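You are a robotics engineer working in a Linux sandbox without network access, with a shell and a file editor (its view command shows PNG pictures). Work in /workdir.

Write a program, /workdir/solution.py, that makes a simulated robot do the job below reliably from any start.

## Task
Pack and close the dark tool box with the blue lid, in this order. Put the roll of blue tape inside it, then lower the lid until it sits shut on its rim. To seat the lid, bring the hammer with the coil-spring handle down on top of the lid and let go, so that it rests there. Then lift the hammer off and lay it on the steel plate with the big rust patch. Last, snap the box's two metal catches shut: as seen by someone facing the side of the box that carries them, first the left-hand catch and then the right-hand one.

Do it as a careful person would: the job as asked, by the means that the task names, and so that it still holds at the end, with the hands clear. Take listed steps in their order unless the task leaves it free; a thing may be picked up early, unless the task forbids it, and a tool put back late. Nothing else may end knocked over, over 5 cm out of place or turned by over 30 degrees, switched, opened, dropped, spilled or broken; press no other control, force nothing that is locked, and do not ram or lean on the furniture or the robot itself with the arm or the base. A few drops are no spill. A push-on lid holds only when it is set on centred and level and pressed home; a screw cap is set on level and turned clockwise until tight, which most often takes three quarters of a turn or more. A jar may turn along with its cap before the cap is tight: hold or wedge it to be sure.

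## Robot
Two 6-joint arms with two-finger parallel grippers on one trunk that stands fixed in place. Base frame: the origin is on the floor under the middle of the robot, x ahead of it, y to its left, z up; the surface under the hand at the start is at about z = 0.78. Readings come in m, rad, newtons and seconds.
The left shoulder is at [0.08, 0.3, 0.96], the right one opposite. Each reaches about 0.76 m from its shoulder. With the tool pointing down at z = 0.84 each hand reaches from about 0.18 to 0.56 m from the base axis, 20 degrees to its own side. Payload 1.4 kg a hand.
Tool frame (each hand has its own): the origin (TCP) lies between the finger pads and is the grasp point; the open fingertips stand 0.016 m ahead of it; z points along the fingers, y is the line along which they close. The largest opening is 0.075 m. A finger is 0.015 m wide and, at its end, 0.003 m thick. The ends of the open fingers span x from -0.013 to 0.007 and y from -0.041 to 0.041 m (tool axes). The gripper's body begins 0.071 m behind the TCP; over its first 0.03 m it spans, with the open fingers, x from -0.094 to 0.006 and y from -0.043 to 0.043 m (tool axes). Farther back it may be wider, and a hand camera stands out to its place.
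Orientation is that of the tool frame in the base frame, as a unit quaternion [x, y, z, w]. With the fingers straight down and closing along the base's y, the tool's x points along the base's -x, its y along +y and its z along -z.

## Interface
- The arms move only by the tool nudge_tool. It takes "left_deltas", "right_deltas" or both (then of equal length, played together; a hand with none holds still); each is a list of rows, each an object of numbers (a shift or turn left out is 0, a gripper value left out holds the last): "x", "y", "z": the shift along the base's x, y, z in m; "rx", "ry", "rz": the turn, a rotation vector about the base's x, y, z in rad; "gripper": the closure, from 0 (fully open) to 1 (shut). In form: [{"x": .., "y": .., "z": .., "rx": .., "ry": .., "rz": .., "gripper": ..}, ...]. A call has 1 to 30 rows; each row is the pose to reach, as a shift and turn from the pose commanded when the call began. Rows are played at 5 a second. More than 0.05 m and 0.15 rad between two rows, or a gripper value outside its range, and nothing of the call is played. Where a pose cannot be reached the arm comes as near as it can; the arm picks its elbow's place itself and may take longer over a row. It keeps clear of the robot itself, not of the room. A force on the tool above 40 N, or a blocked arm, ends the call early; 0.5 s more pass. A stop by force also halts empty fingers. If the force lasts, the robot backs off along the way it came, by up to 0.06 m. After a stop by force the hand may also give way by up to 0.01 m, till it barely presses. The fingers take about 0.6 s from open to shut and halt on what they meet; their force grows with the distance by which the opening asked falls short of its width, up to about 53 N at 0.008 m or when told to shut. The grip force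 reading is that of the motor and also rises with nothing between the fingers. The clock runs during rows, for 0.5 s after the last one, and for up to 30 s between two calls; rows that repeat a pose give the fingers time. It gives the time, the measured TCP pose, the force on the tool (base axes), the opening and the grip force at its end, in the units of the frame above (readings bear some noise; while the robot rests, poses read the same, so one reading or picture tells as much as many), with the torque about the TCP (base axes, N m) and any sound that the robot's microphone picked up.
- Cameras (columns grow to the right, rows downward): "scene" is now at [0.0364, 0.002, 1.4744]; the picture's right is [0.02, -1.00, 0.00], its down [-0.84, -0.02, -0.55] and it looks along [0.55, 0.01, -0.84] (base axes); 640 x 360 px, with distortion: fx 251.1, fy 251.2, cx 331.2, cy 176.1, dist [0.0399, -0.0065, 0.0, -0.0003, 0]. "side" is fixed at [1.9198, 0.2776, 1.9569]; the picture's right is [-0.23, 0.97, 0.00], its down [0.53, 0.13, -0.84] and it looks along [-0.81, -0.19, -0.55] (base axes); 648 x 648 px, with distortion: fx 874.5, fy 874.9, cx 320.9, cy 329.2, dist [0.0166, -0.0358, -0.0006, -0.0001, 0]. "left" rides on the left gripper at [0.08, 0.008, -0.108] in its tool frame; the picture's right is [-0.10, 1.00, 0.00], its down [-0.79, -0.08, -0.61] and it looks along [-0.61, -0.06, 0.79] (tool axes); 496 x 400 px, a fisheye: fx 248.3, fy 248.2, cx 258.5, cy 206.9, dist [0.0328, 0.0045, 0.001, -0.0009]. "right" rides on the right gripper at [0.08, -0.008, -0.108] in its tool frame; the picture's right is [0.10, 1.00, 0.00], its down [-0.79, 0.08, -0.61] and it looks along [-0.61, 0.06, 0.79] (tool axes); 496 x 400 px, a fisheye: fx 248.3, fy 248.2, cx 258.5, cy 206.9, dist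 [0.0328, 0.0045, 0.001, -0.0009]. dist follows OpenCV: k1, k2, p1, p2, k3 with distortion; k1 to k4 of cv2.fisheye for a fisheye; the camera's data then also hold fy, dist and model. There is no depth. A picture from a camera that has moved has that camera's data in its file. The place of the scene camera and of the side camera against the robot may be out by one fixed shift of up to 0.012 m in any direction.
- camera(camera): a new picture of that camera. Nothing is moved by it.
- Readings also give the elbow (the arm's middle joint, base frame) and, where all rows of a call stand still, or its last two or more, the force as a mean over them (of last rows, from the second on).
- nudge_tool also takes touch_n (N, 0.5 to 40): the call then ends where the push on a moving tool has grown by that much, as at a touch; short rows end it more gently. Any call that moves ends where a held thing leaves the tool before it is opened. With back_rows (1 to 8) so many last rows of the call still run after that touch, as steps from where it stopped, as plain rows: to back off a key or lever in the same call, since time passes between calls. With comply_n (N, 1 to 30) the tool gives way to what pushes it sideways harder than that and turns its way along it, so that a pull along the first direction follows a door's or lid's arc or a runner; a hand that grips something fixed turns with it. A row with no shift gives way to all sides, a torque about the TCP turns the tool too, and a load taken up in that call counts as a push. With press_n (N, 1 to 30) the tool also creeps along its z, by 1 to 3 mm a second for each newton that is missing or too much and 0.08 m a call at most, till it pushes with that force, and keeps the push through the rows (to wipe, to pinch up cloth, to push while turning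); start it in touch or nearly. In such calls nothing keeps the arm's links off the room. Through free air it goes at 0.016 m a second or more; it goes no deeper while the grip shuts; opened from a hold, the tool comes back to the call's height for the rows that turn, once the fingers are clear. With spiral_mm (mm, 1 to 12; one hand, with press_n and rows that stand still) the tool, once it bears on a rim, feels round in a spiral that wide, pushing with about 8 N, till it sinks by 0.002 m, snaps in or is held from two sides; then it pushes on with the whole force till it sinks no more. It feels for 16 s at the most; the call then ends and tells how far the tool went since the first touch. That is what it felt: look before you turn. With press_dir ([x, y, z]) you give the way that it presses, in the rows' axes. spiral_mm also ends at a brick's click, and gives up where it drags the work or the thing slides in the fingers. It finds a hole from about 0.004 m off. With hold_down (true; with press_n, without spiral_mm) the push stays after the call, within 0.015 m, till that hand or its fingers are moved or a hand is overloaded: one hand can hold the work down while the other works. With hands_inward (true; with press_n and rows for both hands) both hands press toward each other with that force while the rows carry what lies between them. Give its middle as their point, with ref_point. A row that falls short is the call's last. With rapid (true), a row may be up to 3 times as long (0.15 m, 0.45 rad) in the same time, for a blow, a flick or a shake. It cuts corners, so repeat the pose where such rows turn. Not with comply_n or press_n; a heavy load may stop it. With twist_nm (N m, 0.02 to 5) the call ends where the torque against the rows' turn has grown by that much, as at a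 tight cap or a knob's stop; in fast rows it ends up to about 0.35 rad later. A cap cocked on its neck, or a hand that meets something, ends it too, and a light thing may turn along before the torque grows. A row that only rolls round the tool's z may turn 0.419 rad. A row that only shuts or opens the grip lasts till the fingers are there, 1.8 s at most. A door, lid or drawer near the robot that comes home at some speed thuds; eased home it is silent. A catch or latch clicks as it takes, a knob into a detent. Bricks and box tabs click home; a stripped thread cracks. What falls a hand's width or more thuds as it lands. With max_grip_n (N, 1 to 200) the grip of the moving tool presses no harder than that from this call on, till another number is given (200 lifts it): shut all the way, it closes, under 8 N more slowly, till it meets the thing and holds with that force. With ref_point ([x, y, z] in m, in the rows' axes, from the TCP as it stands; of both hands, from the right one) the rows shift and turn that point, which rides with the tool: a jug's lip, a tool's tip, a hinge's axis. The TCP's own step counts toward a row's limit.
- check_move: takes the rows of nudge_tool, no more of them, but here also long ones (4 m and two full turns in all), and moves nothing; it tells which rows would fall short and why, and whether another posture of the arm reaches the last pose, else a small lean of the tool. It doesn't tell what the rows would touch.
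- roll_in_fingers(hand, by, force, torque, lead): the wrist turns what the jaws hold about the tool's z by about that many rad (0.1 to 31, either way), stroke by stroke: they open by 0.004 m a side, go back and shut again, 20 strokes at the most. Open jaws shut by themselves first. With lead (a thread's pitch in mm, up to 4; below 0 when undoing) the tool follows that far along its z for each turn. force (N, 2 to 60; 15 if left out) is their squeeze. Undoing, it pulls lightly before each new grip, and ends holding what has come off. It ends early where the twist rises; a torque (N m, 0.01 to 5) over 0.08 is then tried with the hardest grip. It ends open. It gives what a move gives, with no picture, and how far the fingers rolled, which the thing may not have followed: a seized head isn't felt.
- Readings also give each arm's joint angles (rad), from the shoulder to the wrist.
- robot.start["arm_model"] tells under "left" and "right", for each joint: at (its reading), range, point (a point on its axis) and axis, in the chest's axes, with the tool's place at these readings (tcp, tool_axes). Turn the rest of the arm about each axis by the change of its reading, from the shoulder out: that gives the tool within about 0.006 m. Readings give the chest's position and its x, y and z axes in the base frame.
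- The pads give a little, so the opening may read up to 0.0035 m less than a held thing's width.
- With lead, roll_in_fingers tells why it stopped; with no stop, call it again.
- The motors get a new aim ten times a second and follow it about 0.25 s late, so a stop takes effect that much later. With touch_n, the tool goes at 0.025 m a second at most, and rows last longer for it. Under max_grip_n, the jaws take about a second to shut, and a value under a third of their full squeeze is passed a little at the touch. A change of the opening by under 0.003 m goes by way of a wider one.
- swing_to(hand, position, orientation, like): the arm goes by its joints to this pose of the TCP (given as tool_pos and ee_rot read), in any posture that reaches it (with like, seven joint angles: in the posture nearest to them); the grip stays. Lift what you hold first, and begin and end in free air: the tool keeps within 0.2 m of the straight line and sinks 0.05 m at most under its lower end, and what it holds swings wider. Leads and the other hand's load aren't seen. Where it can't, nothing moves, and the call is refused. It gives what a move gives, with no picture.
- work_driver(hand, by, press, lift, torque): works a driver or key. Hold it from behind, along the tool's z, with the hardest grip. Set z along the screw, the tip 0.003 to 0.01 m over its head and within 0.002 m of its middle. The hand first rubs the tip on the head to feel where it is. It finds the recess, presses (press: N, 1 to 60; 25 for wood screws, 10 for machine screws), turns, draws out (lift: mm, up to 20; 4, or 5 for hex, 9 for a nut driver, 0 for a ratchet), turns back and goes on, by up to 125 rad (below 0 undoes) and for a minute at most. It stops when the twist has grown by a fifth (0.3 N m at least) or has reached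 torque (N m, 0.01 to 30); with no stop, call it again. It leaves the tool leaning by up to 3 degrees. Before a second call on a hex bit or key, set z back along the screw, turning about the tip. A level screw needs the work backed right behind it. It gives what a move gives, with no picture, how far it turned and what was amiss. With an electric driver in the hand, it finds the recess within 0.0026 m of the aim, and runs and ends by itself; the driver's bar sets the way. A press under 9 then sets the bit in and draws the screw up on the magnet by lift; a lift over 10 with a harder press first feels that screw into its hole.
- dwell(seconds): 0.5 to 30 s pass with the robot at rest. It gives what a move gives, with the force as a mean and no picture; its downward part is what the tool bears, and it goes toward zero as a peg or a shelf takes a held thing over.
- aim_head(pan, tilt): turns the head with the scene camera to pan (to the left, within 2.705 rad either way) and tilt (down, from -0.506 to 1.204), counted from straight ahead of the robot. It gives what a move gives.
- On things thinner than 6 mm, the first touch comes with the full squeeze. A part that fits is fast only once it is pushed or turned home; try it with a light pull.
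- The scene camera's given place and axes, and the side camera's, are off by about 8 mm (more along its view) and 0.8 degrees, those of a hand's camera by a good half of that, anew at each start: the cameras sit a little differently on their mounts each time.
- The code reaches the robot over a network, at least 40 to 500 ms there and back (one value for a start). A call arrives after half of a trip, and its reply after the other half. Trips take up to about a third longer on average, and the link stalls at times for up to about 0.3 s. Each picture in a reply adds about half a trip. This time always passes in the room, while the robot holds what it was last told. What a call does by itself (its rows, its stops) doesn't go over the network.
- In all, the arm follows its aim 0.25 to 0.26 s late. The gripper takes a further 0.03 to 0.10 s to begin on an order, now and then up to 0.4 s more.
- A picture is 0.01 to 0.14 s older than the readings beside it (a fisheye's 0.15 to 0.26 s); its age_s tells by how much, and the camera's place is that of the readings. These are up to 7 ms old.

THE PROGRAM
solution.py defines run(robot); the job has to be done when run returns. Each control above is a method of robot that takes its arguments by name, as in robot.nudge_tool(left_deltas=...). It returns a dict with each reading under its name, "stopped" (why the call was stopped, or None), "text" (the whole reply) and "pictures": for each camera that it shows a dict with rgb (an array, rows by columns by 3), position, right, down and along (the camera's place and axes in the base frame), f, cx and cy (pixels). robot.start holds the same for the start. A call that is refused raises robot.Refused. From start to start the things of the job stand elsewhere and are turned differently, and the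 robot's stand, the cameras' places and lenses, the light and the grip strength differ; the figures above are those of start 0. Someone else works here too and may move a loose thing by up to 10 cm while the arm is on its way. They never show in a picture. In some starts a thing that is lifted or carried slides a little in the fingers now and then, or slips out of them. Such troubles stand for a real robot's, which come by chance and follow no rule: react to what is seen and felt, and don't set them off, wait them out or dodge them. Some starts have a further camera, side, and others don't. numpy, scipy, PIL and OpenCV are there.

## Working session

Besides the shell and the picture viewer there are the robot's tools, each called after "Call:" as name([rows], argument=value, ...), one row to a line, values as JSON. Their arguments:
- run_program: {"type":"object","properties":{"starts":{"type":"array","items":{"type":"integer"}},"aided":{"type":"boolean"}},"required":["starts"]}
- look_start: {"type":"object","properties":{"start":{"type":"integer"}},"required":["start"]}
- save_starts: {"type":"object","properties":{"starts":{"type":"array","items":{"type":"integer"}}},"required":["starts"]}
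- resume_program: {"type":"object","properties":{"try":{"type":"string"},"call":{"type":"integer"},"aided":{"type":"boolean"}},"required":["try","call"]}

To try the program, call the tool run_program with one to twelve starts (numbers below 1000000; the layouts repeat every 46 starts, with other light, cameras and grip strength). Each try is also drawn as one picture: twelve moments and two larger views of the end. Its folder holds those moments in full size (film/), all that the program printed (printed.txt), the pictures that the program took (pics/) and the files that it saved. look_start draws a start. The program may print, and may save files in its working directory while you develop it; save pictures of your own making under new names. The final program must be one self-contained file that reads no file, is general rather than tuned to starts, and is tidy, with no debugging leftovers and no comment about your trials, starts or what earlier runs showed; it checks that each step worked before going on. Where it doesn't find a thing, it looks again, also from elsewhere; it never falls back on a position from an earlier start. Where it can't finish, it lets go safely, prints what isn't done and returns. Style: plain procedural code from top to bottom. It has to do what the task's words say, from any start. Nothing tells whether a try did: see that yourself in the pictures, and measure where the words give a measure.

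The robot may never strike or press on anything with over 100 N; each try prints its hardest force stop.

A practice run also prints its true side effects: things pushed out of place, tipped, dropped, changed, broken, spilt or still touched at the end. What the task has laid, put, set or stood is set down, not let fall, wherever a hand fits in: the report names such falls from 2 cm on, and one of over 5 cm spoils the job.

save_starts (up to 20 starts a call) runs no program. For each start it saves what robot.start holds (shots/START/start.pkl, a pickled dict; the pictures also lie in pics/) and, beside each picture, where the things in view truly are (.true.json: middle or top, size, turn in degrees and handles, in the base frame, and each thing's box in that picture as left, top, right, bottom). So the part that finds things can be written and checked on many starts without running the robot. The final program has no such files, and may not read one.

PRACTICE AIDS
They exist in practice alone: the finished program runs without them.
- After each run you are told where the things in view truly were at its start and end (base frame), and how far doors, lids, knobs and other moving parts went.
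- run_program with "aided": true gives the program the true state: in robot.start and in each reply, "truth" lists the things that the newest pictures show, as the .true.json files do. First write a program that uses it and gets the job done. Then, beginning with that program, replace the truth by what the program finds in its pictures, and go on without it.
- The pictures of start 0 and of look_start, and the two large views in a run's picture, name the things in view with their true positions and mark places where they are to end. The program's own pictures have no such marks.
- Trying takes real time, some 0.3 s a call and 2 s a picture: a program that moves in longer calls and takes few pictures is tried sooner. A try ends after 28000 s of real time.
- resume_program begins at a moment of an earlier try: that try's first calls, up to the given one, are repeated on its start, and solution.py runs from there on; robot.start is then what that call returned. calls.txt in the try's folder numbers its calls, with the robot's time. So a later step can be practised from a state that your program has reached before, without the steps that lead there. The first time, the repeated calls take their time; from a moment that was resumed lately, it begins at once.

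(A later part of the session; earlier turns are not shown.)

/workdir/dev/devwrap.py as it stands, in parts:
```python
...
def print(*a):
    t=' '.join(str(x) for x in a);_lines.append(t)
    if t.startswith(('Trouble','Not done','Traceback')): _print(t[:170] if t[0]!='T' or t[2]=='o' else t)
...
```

View /workdir/dev/m0.png

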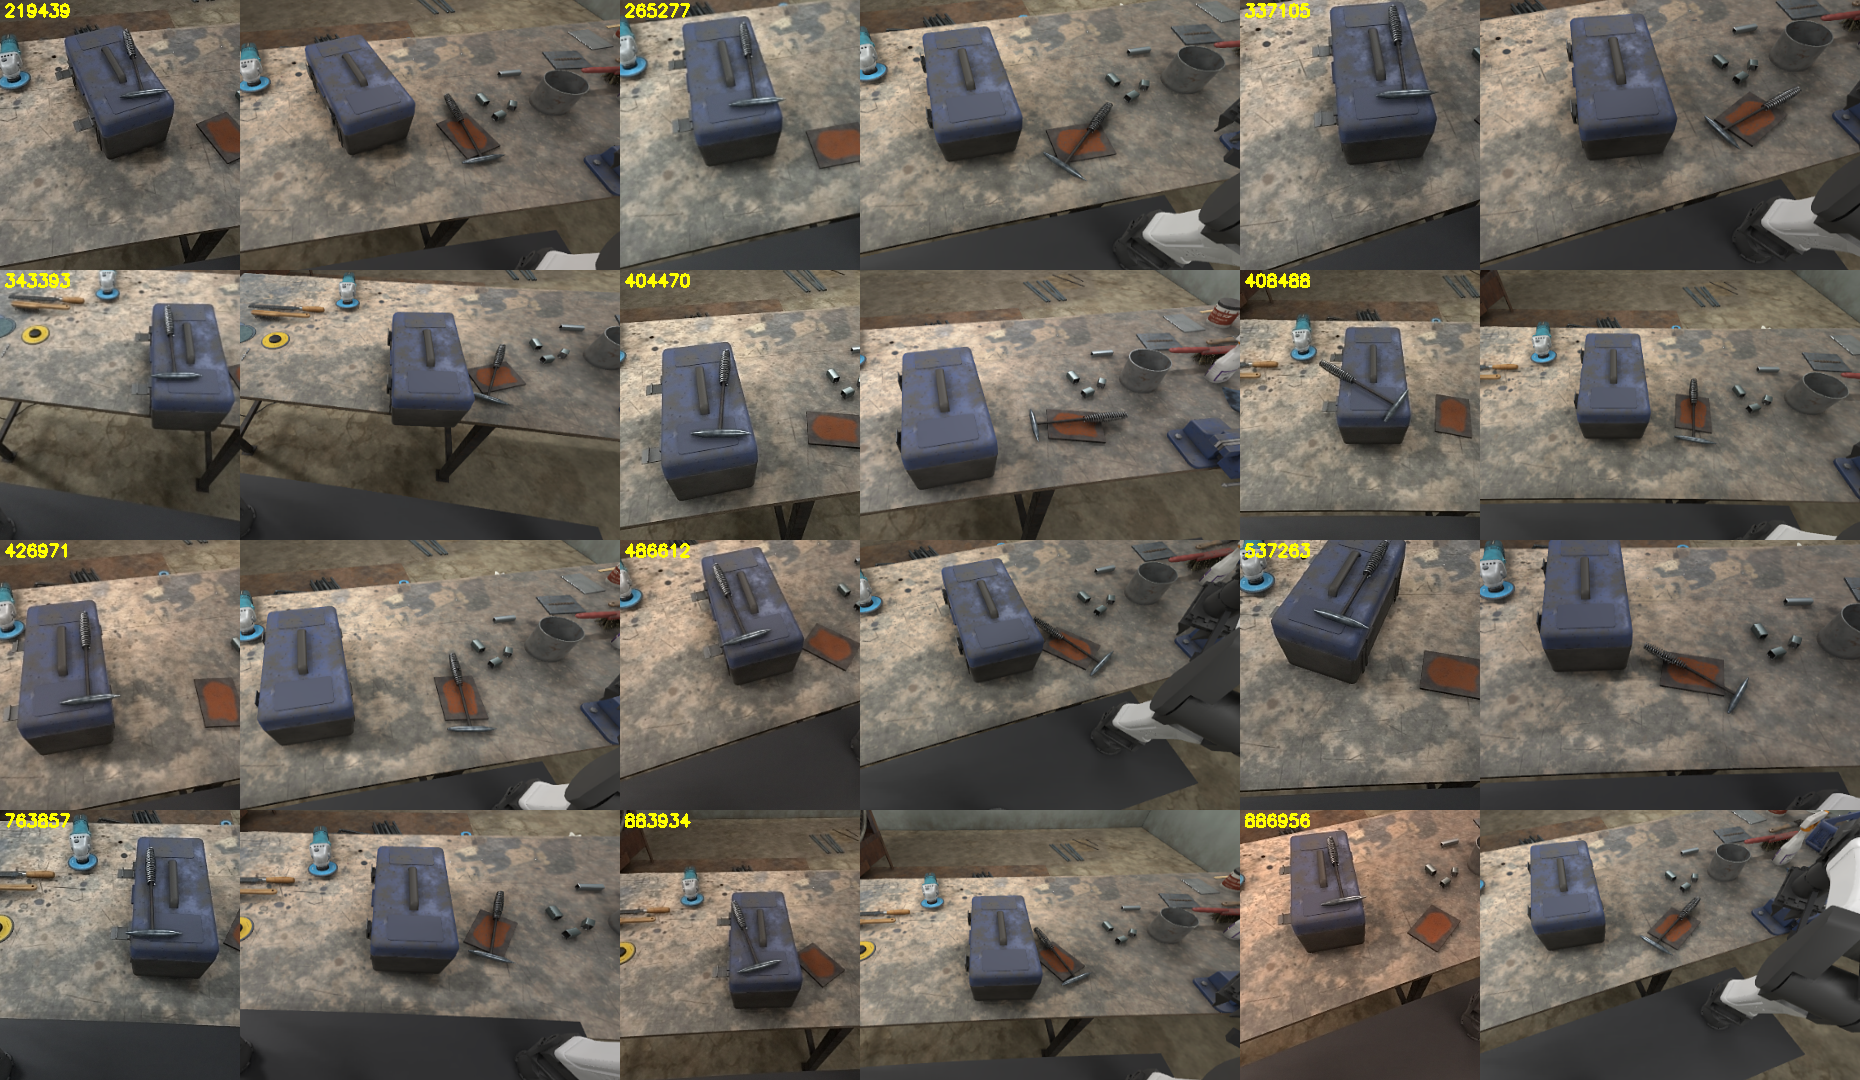

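```bash
cd /workdir && python3 - <<'E'
import cv2, numpy as np
d='runs/042_start219439/pics/'
ims=[]
for n in ['000_scene','003_scene','007_scene','012_scene','013_scene','010_left']:
    im=cv2.imread(d+n+'.png'); im=cv2.resize(im,(800,450)); cv2.putText(im,n,(5,25),0,0.8,(0,255,255),2); ims.append(im)
cv2.imwrite('dev/m1.png',np.vstack([np.hstack(ims[i:i+2]) for i in (0,2,4)]))
E
head -22 runs/042_start219439/calls.txt | cut -c1-200; for d in runs/042_start*; do echo $d $(grep -c '^Done' $d/printed.txt) $(grep -v '^Done' $d/printed.txt | head -3); cmp -s $d/solution.py solution.py || echo DIFFERENT; done
```

```text
1 0.2 s camera
2 0.8 s camera
3 1.5 s camera
4 5.6 s nudge_tool
5 8.5 s nudge_tool
6 8.6 s camera
7 14.2 s nudge_tool
8 14.4 s camera
9 19.2 s nudge_tool
10 19.4 s camera
11 20.5 s camera
12 25.9 s nudge_tool
13 33.8 s nudge_tool
14 33.9 s camera
15 36.0 s nudge_tool
16 36.1 s camera
17 38.4 s nudge_tool
18 40.7 s nudge_tool
19 42.3 s nudge_tool
20 44.0 s nudge_tool
21 45.0 s nudge_tool
22 46.5 s nudge_tool
runs/042_start219439 9 Trouble, trying to put the tape in the box: the tape isn't where it was
runs/042_start265277 9
runs/042_start337105 9
runs/042_start343393 9
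runs/042_start404470 9
runs/042_start408488 9
runs/042_start426971 9
runs/042_start486612 9
runs/042_start537263 9
runs/042_start763857 9
runs/042_start883934 9
runs/042_start886956 9
```

View /workdir/dev/m1.png

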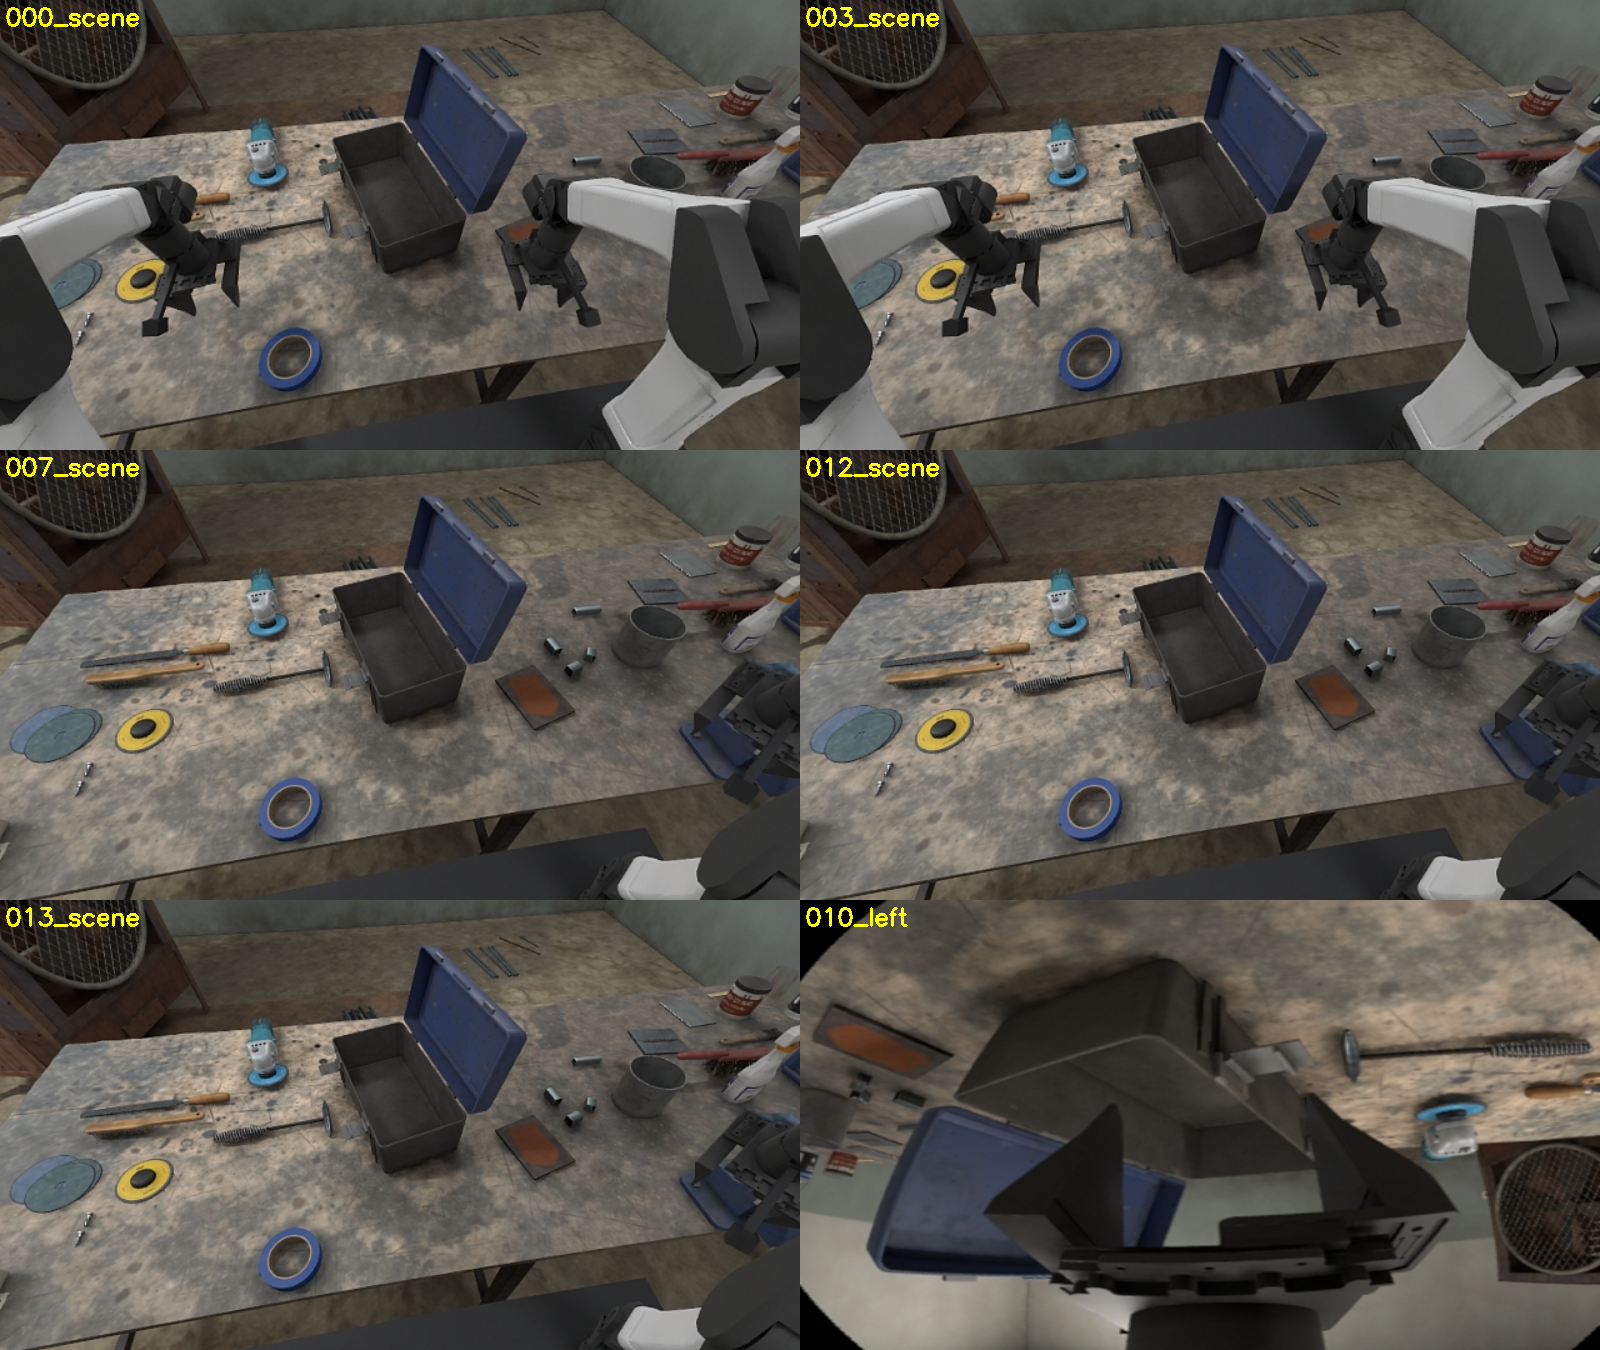

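```bash
cd /workdir && python3 - <<'E'
import cv2, numpy as np, json
d='runs/042_start219439/pics/'
ims=[]
for n in ['013_scene','018_right','020_right','034_right','044_right','045_right','048_scene','049_scene','054_right']:
    im=cv2.imread(d+n+'.png'); im=cv2.resize(im,(620,400)); cv2.putText(im,n,(5,25),0,0.8,(0,255,255),2); ims.append(im)
    print(n, json.load(open(d+n+'.json')).get('position'))
cv2.imwrite('dev/m1.png',np.vstack([np.hstack(ims[i:i+3]) for i in (0,3,6)]))
E
grep -n "isn't where it was" -B22 -A6 solution.py | sed -n 1,110p; sed -n 10,50p runs/042_start219439/calls.txt
```

```text
013_scene [0.0444, -0.0142, 1.485]
018_right [0.3126, 0.0357, 0.9029]
020_right [0.3111, 0.0594, 0.8762]
034_right [0.5633, -0.1452, 0.9595]
044_right [0.563, -0.1497, 0.9563]
045_right [0.563, -0.1497, 0.9561]
048_scene [0.0444, -0.0142, 1.485]
049_scene [0.0444, -0.0142, 1.485]
054_right [0.5268, -0.3562, 0.9774]
1243-    """Look closely at a thing whose place is known to within a shift. Gives the pose to aim that camera's hand at.
1244-
1245-    A thing seen beyond some reach from its place counts as moved, which calls for a new plan. With each mishap it gets
1246-    likelier that the hand is off instead.
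1247-    """
1248-    pic, believed = look(w, camera), w[name]
1249-    on_box = over_box(w, believed, 0.02)
1250-    if not on_box:
1251-        pic = without_box(w, pic)
1252-    edges_of, twist, enough = {"box": (partial(box_edges, lid=w["lid"]), 0.04, 0.45),
1253-                               "tape": (tape_edges, 1e-4, 0.5),
1254-                               "hammer": (partial(hammer_edges, on_box=on_box), 0.06, 0.45),
1255-                               "plate": (plate_edges, 0.1, 0.6)}[name]
1256-    slender = name == "hammer" or (name == "box" and w["lid"] > 0 and over_box(w, pic["pivot"]))
1257-    lengthwise = shift / (3 if slender else 1)    # a picture tells little of the place along a shaft or a long rim
1258-    guess = believed
1259-    for _ in range(3):
1260-        pose, score, _ = fit_edges(pic, guess, edges_of, [lengthwise, shift, 0.006, twist])
1261-        last, guess = guess, np.r_[pose[:2], believed[2], pose[3]]
1262-        if length(guess[:2] - last[:2]) < 1.3 * shift:
1263-            break
1264-    if score < enough or length(guess[:2] - believed[:2]) > reach + 0.008 * w["mishaps"]:
1265:        raise Unfinished("the %s isn't where it was" % name)
1266-    w[name] = guess
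1267-    return pose
1268-
1269-
1270-def sight_from_above(w, hand, name):
1271-    """Look down at a loose thing. In the box the hand itself may hide it; it is then placed by the box."""
10 19.4 s camera
11 20.5 s camera
12 25.9 s nudge_tool
13 33.8 s nudge_tool
14 33.9 s camera
15 36.0 s nudge_tool
16 36.1 s camera
17 38.4 s nudge_tool
18 40.7 s nudge_tool
19 42.3 s nudge_tool
20 44.0 s nudge_tool
21 45.0 s nudge_tool
22 46.5 s nudge_tool
23 47.6 s nudge_tool
24 49.6 s nudge_tool
25 51.1 s nudge_tool
26 56.8 s nudge_tool
27 57.0 s camera
28 59.9 s nudge_tool
29 61.5 s nudge_tool
30 63.7 s nudge_tool
31 65.4 s nudge_tool
32 66.4 s nudge_tool
33 68.1 s nudge_tool
34 70.5 s nudge_tool
35 70.7 s camera
36 71.6 s camera
37 78.7 s nudge_tool
38 78.9 s camera
39 80.1 s camera
40 80.7 s camera
41 84.0 s nudge_tool
42 88.9 s nudge_tool
43 89.0 s camera
44 91.3 s nudge_tool
45 93.2 s nudge_tool
46 95.4 s nudge_tool
47 97.9 s nudge_tool
48 102.7 s nudge_tool
49 108.0 s nudge_tool
50 111.3 s nudge_tool
```

View /workdir/dev/m1.png

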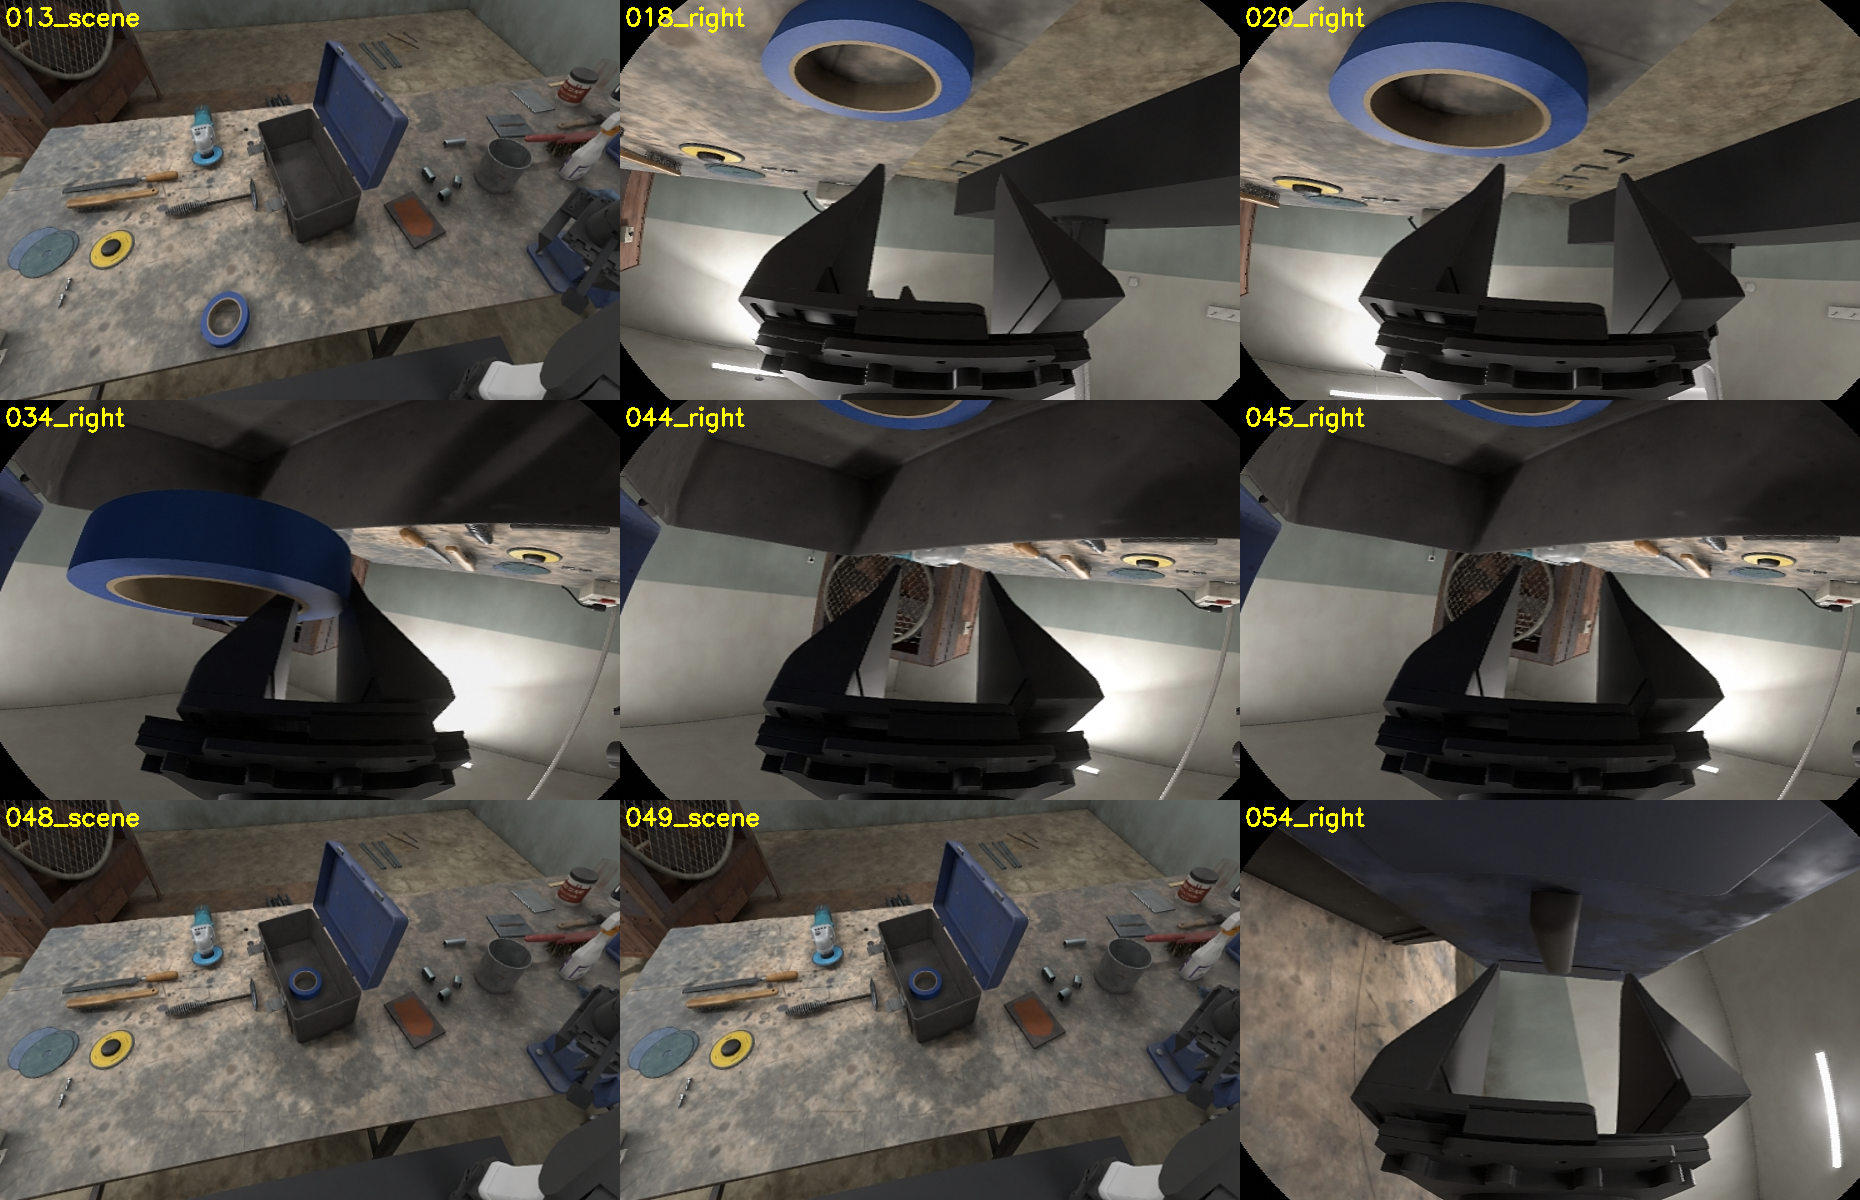

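```bash
cd /workdir && sed -n 1270,1345p solution.py
```

```text
def sight_from_above(w, hand, name):
    """Look down at a loose thing. In the box the hand itself may hide it; it is then placed by the box."""
    if not over_box(w, w[name]) or w["lid"] == 0:
        return sight(w, hand, name)
    place = np.r_[to_own(w["box"], w[name][:3]), w[name][3] - w["box"][3]]
    return within(sight(w, hand, "box"), place)


def sight_past_load(w, hand, name):
    """Look at the box or the plate. Where the load hides it, or the hand keeps erring, the head's view must serve."""
    if w["mishaps"] % 3 < 2:
        with suppress(Unfinished):
            return sight(w, hand, name, 0.01)
    return sight(w, "scene", name) if name == "box" else w[name]


def finger_edges(eye, step, opening):
    """The outline of the dark fingers as their own camera sees it, in the tool's frame."""
    lines = [(FINGER_OUTLINE + opening / 2 * Y) * [1, side, 1] for side in (1, -1)]
    return np.vstack([strew(eye, line[:-1], line[1:], line.mean(0), contrast(bright=1, reverse=0), step)
                      for line in lines])


def gauge_camera(w, hand):
    """A hand's camera sits some millimetres off its given place. The fingers in its picture tell by how much."""
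    pic, (tcp, rot) = look(w, hand), tool_pose(w, hand)
    pic.update(name="fingers", position=(pic["position"] - tcp) @ rot, axes=rot.T @ pic["axes"], pivot=np.zeros(3),
               free=np.ones_like(pic["free"]))
    edges_of = partial(finger_edges, opening=opening_now(w, hand))
    _, score, change = fit_edges(pic, np.zeros(4), edges_of, [0.006, 0.006, 0.006, 0.005])
    if score > 0.55:
        w["camera shift"][hand] -= change[:3]


def get_bearings(w):
    """Find the box and clear the arms away. The box's shape, and a closer look, tell how the head's camera is off."""
    for hand in HANDS:
        gauge_camera(w, hand)
    find_box(w)
    park(w, *HANDS)
    pic = find_box(w)
    from_head, _, change = fit_box(pic, w["box"], w["lid"])
    go(w, "left", to_base(from_head, np.array([-0.2, 0.13, 0.2])), astride(from_head[3] - 0.4, 0.5, 0.0))
    sight(w, "left", "box", reach=0.07)
    if pic["name"] == "scene":
        w["head turn"] += change[4:] @ pic["axes"]
        w["head shift"] += 0.7 * (w["box"][:3] + HAND_BIAS * Y - from_head[:3]) - change[2] * Z
    park(w, "left")


# ---------------------------------------------------------------- taking and putting

def check_held(w):
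    hand, name, _ = w["held"]
    if not 0.5 < opening_now(w, hand) / THICKNESS[name] < 1.7:
        raise Unfinished("the %s isn't well between the fingers" % name)


def take(w, hand, name, hold):
    """Come down on a loose thing, looking on the way, grip it with the fingertips on its support, and lift it."""
    grip(w, hand, OPENING[name])
    go(w, hand, *poised(w, hand, w[name], hold))
    pose = sight_from_above(w, hand, name)
    try:
        slide(w, hand, *above(hand, pose, hold, 0.045), tolerance=0.012)
        pose = sight(w, hand, name, 0.008)
        tcp, rot = above(hand, pose, hold, 0.022)
        hold = hold[0], turn(2, -pose[3]) @ rot
        slide(w, hand, tcp, rot, tolerance=0.003)
        if not touch_down(w, hand, 3, tcp[2] - 0.022):
            raise Unfinished("the fingers didn't get down beside the %s" % name)
        grip(w, hand, THICKNESS[name] + 0.012)
        press(w, hand, 3, 0.8)
        if not 0.5 < grip(w, hand, 0.0) / THICKNESS[name] < 1.7:
            raise Unfinished("the fingers missed the %s" % name)
        w["held"] = (hand, name, hold)
```

```bash
cd /workdir && sed -n 1345,1425p solution.py
```

```text
        w["held"] = (hand, name, hold)
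    finally:
        if w["held"] is None:
            grip(w, hand, OPENING[name])
        slide(w, hand, *poised(w, hand, pose, hold), tolerance=0.015)
    check_held(w)


def set_down(w, pose, hold, anywhere=False):
    """Lower what is held from above a pose until it bears there, let go, and rise again."""
    hand, name, _ = w["held"]
    tcp, rot = above(hand, pose, hold, 0.025)
    try:
        slide(w, hand, *above(hand, pose, hold, 0.055), tolerance=0.012)
        slide(w, hand, tcp, rot, tolerance=0.008)
        if not touch_down(w, hand, 7, tcp[2] - 0.025) and not anywhere:
            raise Unfinished("the %s didn't come to rest where it should" % name)
        if opening_now(w, hand) < SHUT_EMPTY:
            raise Unfinished("the %s has slipped from the fingers" % name)
        grip(w, hand, THICKNESS[name] + 0.018)
        w["held"], w["slipped"], w[name] = None, False, pose
    finally:
        slide(w, hand, *above(hand, pose, hold, 0.045))
        slide(w, hand, *poised(w, hand, pose, hold), tolerance=0.015)


def move(w, name, support, plan):
    """Take a loose thing to its place in the frame of the box or the plate. The hand stays above it."""
    _, hand, hold, place, (point, rot) = plan
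    take(w, hand, name, hold)
    final_hold = point, rot @ hold[1].T @ w["held"][2][1]     # the tool may have leant further than planned
    go(w, hand, *poised(w, hand, within(w[support], place), final_hold))
    check_held(w)
    set_down(w, within(sight_past_load(w, hand, support), place), final_hold)
    w[name] = within(w[support], place)                       # at its true height, without the hand's error


def recover(w):
    """After a mishap: set what is still held back where it came from, and draw the arms away."""
    if w["held"] is not None:
        hand, name, hold = w["held"]
        if grip(w, hand, 0.0) < SHUT_EMPTY:
            w["held"], w["slipped"] = None, True
        else:
            go(w, hand, *poised(w, hand, w[name], hold))
            set_down(w, w[name], hold, anywhere=True)
    park(w, *HANDS)


def to_be_taken_anew(w):
    """A thing that has slipped from the fingers isn't laid down, even if it fell into its place."""
    return w["slipped"] and w["mishaps"] < ATTEMPTS - 1


# ---------------------------------------------------------------- the job

def pack_tape(w):
    """Put the roll on the floor of the box. The box's wall may hide it from the head there, so the hand looks."""
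    find_box(w)
    find(w, "tape")
    if not over_box(w, w["tape"]) or to_be_taken_anew(w):
        w["bench"] = to_base(w["tape"], ring(TAPE_OUTER, 0))
        plan = plan_tape(w)
        move(w, "tape", "box", plan)
        sight(w, plan.hand, "box")
        sight(w, plan.hand, "tape")
        park(w, plan.hand)
        if not over_box(w, w["tape"], 0.025 - TAPE_OUTER):
            raise Unfinished("the tape isn't in the box")


def swing_lid(w, box, choice, start, end, speed):
    tcps, rots = zip(*(lid_grip(box, angle, choice) for angle in np.linspace(start, end, 16)))
    follow(w, "right", np.array(tcps), np.array(rots), speed)


def ease_lid_home(w, box, choice, start):
    """Lower the gripped lid, the last part slowly. The soft arm sags under it, so the rim may come early."""
    angles = [0.45, 0.29, 0.21, 0.13, 0.05, -0.03]
    swing_lid(w, box, choice, start, angles[0], 0.06)
    for before, after in zip(angles, angles[1:]):
```

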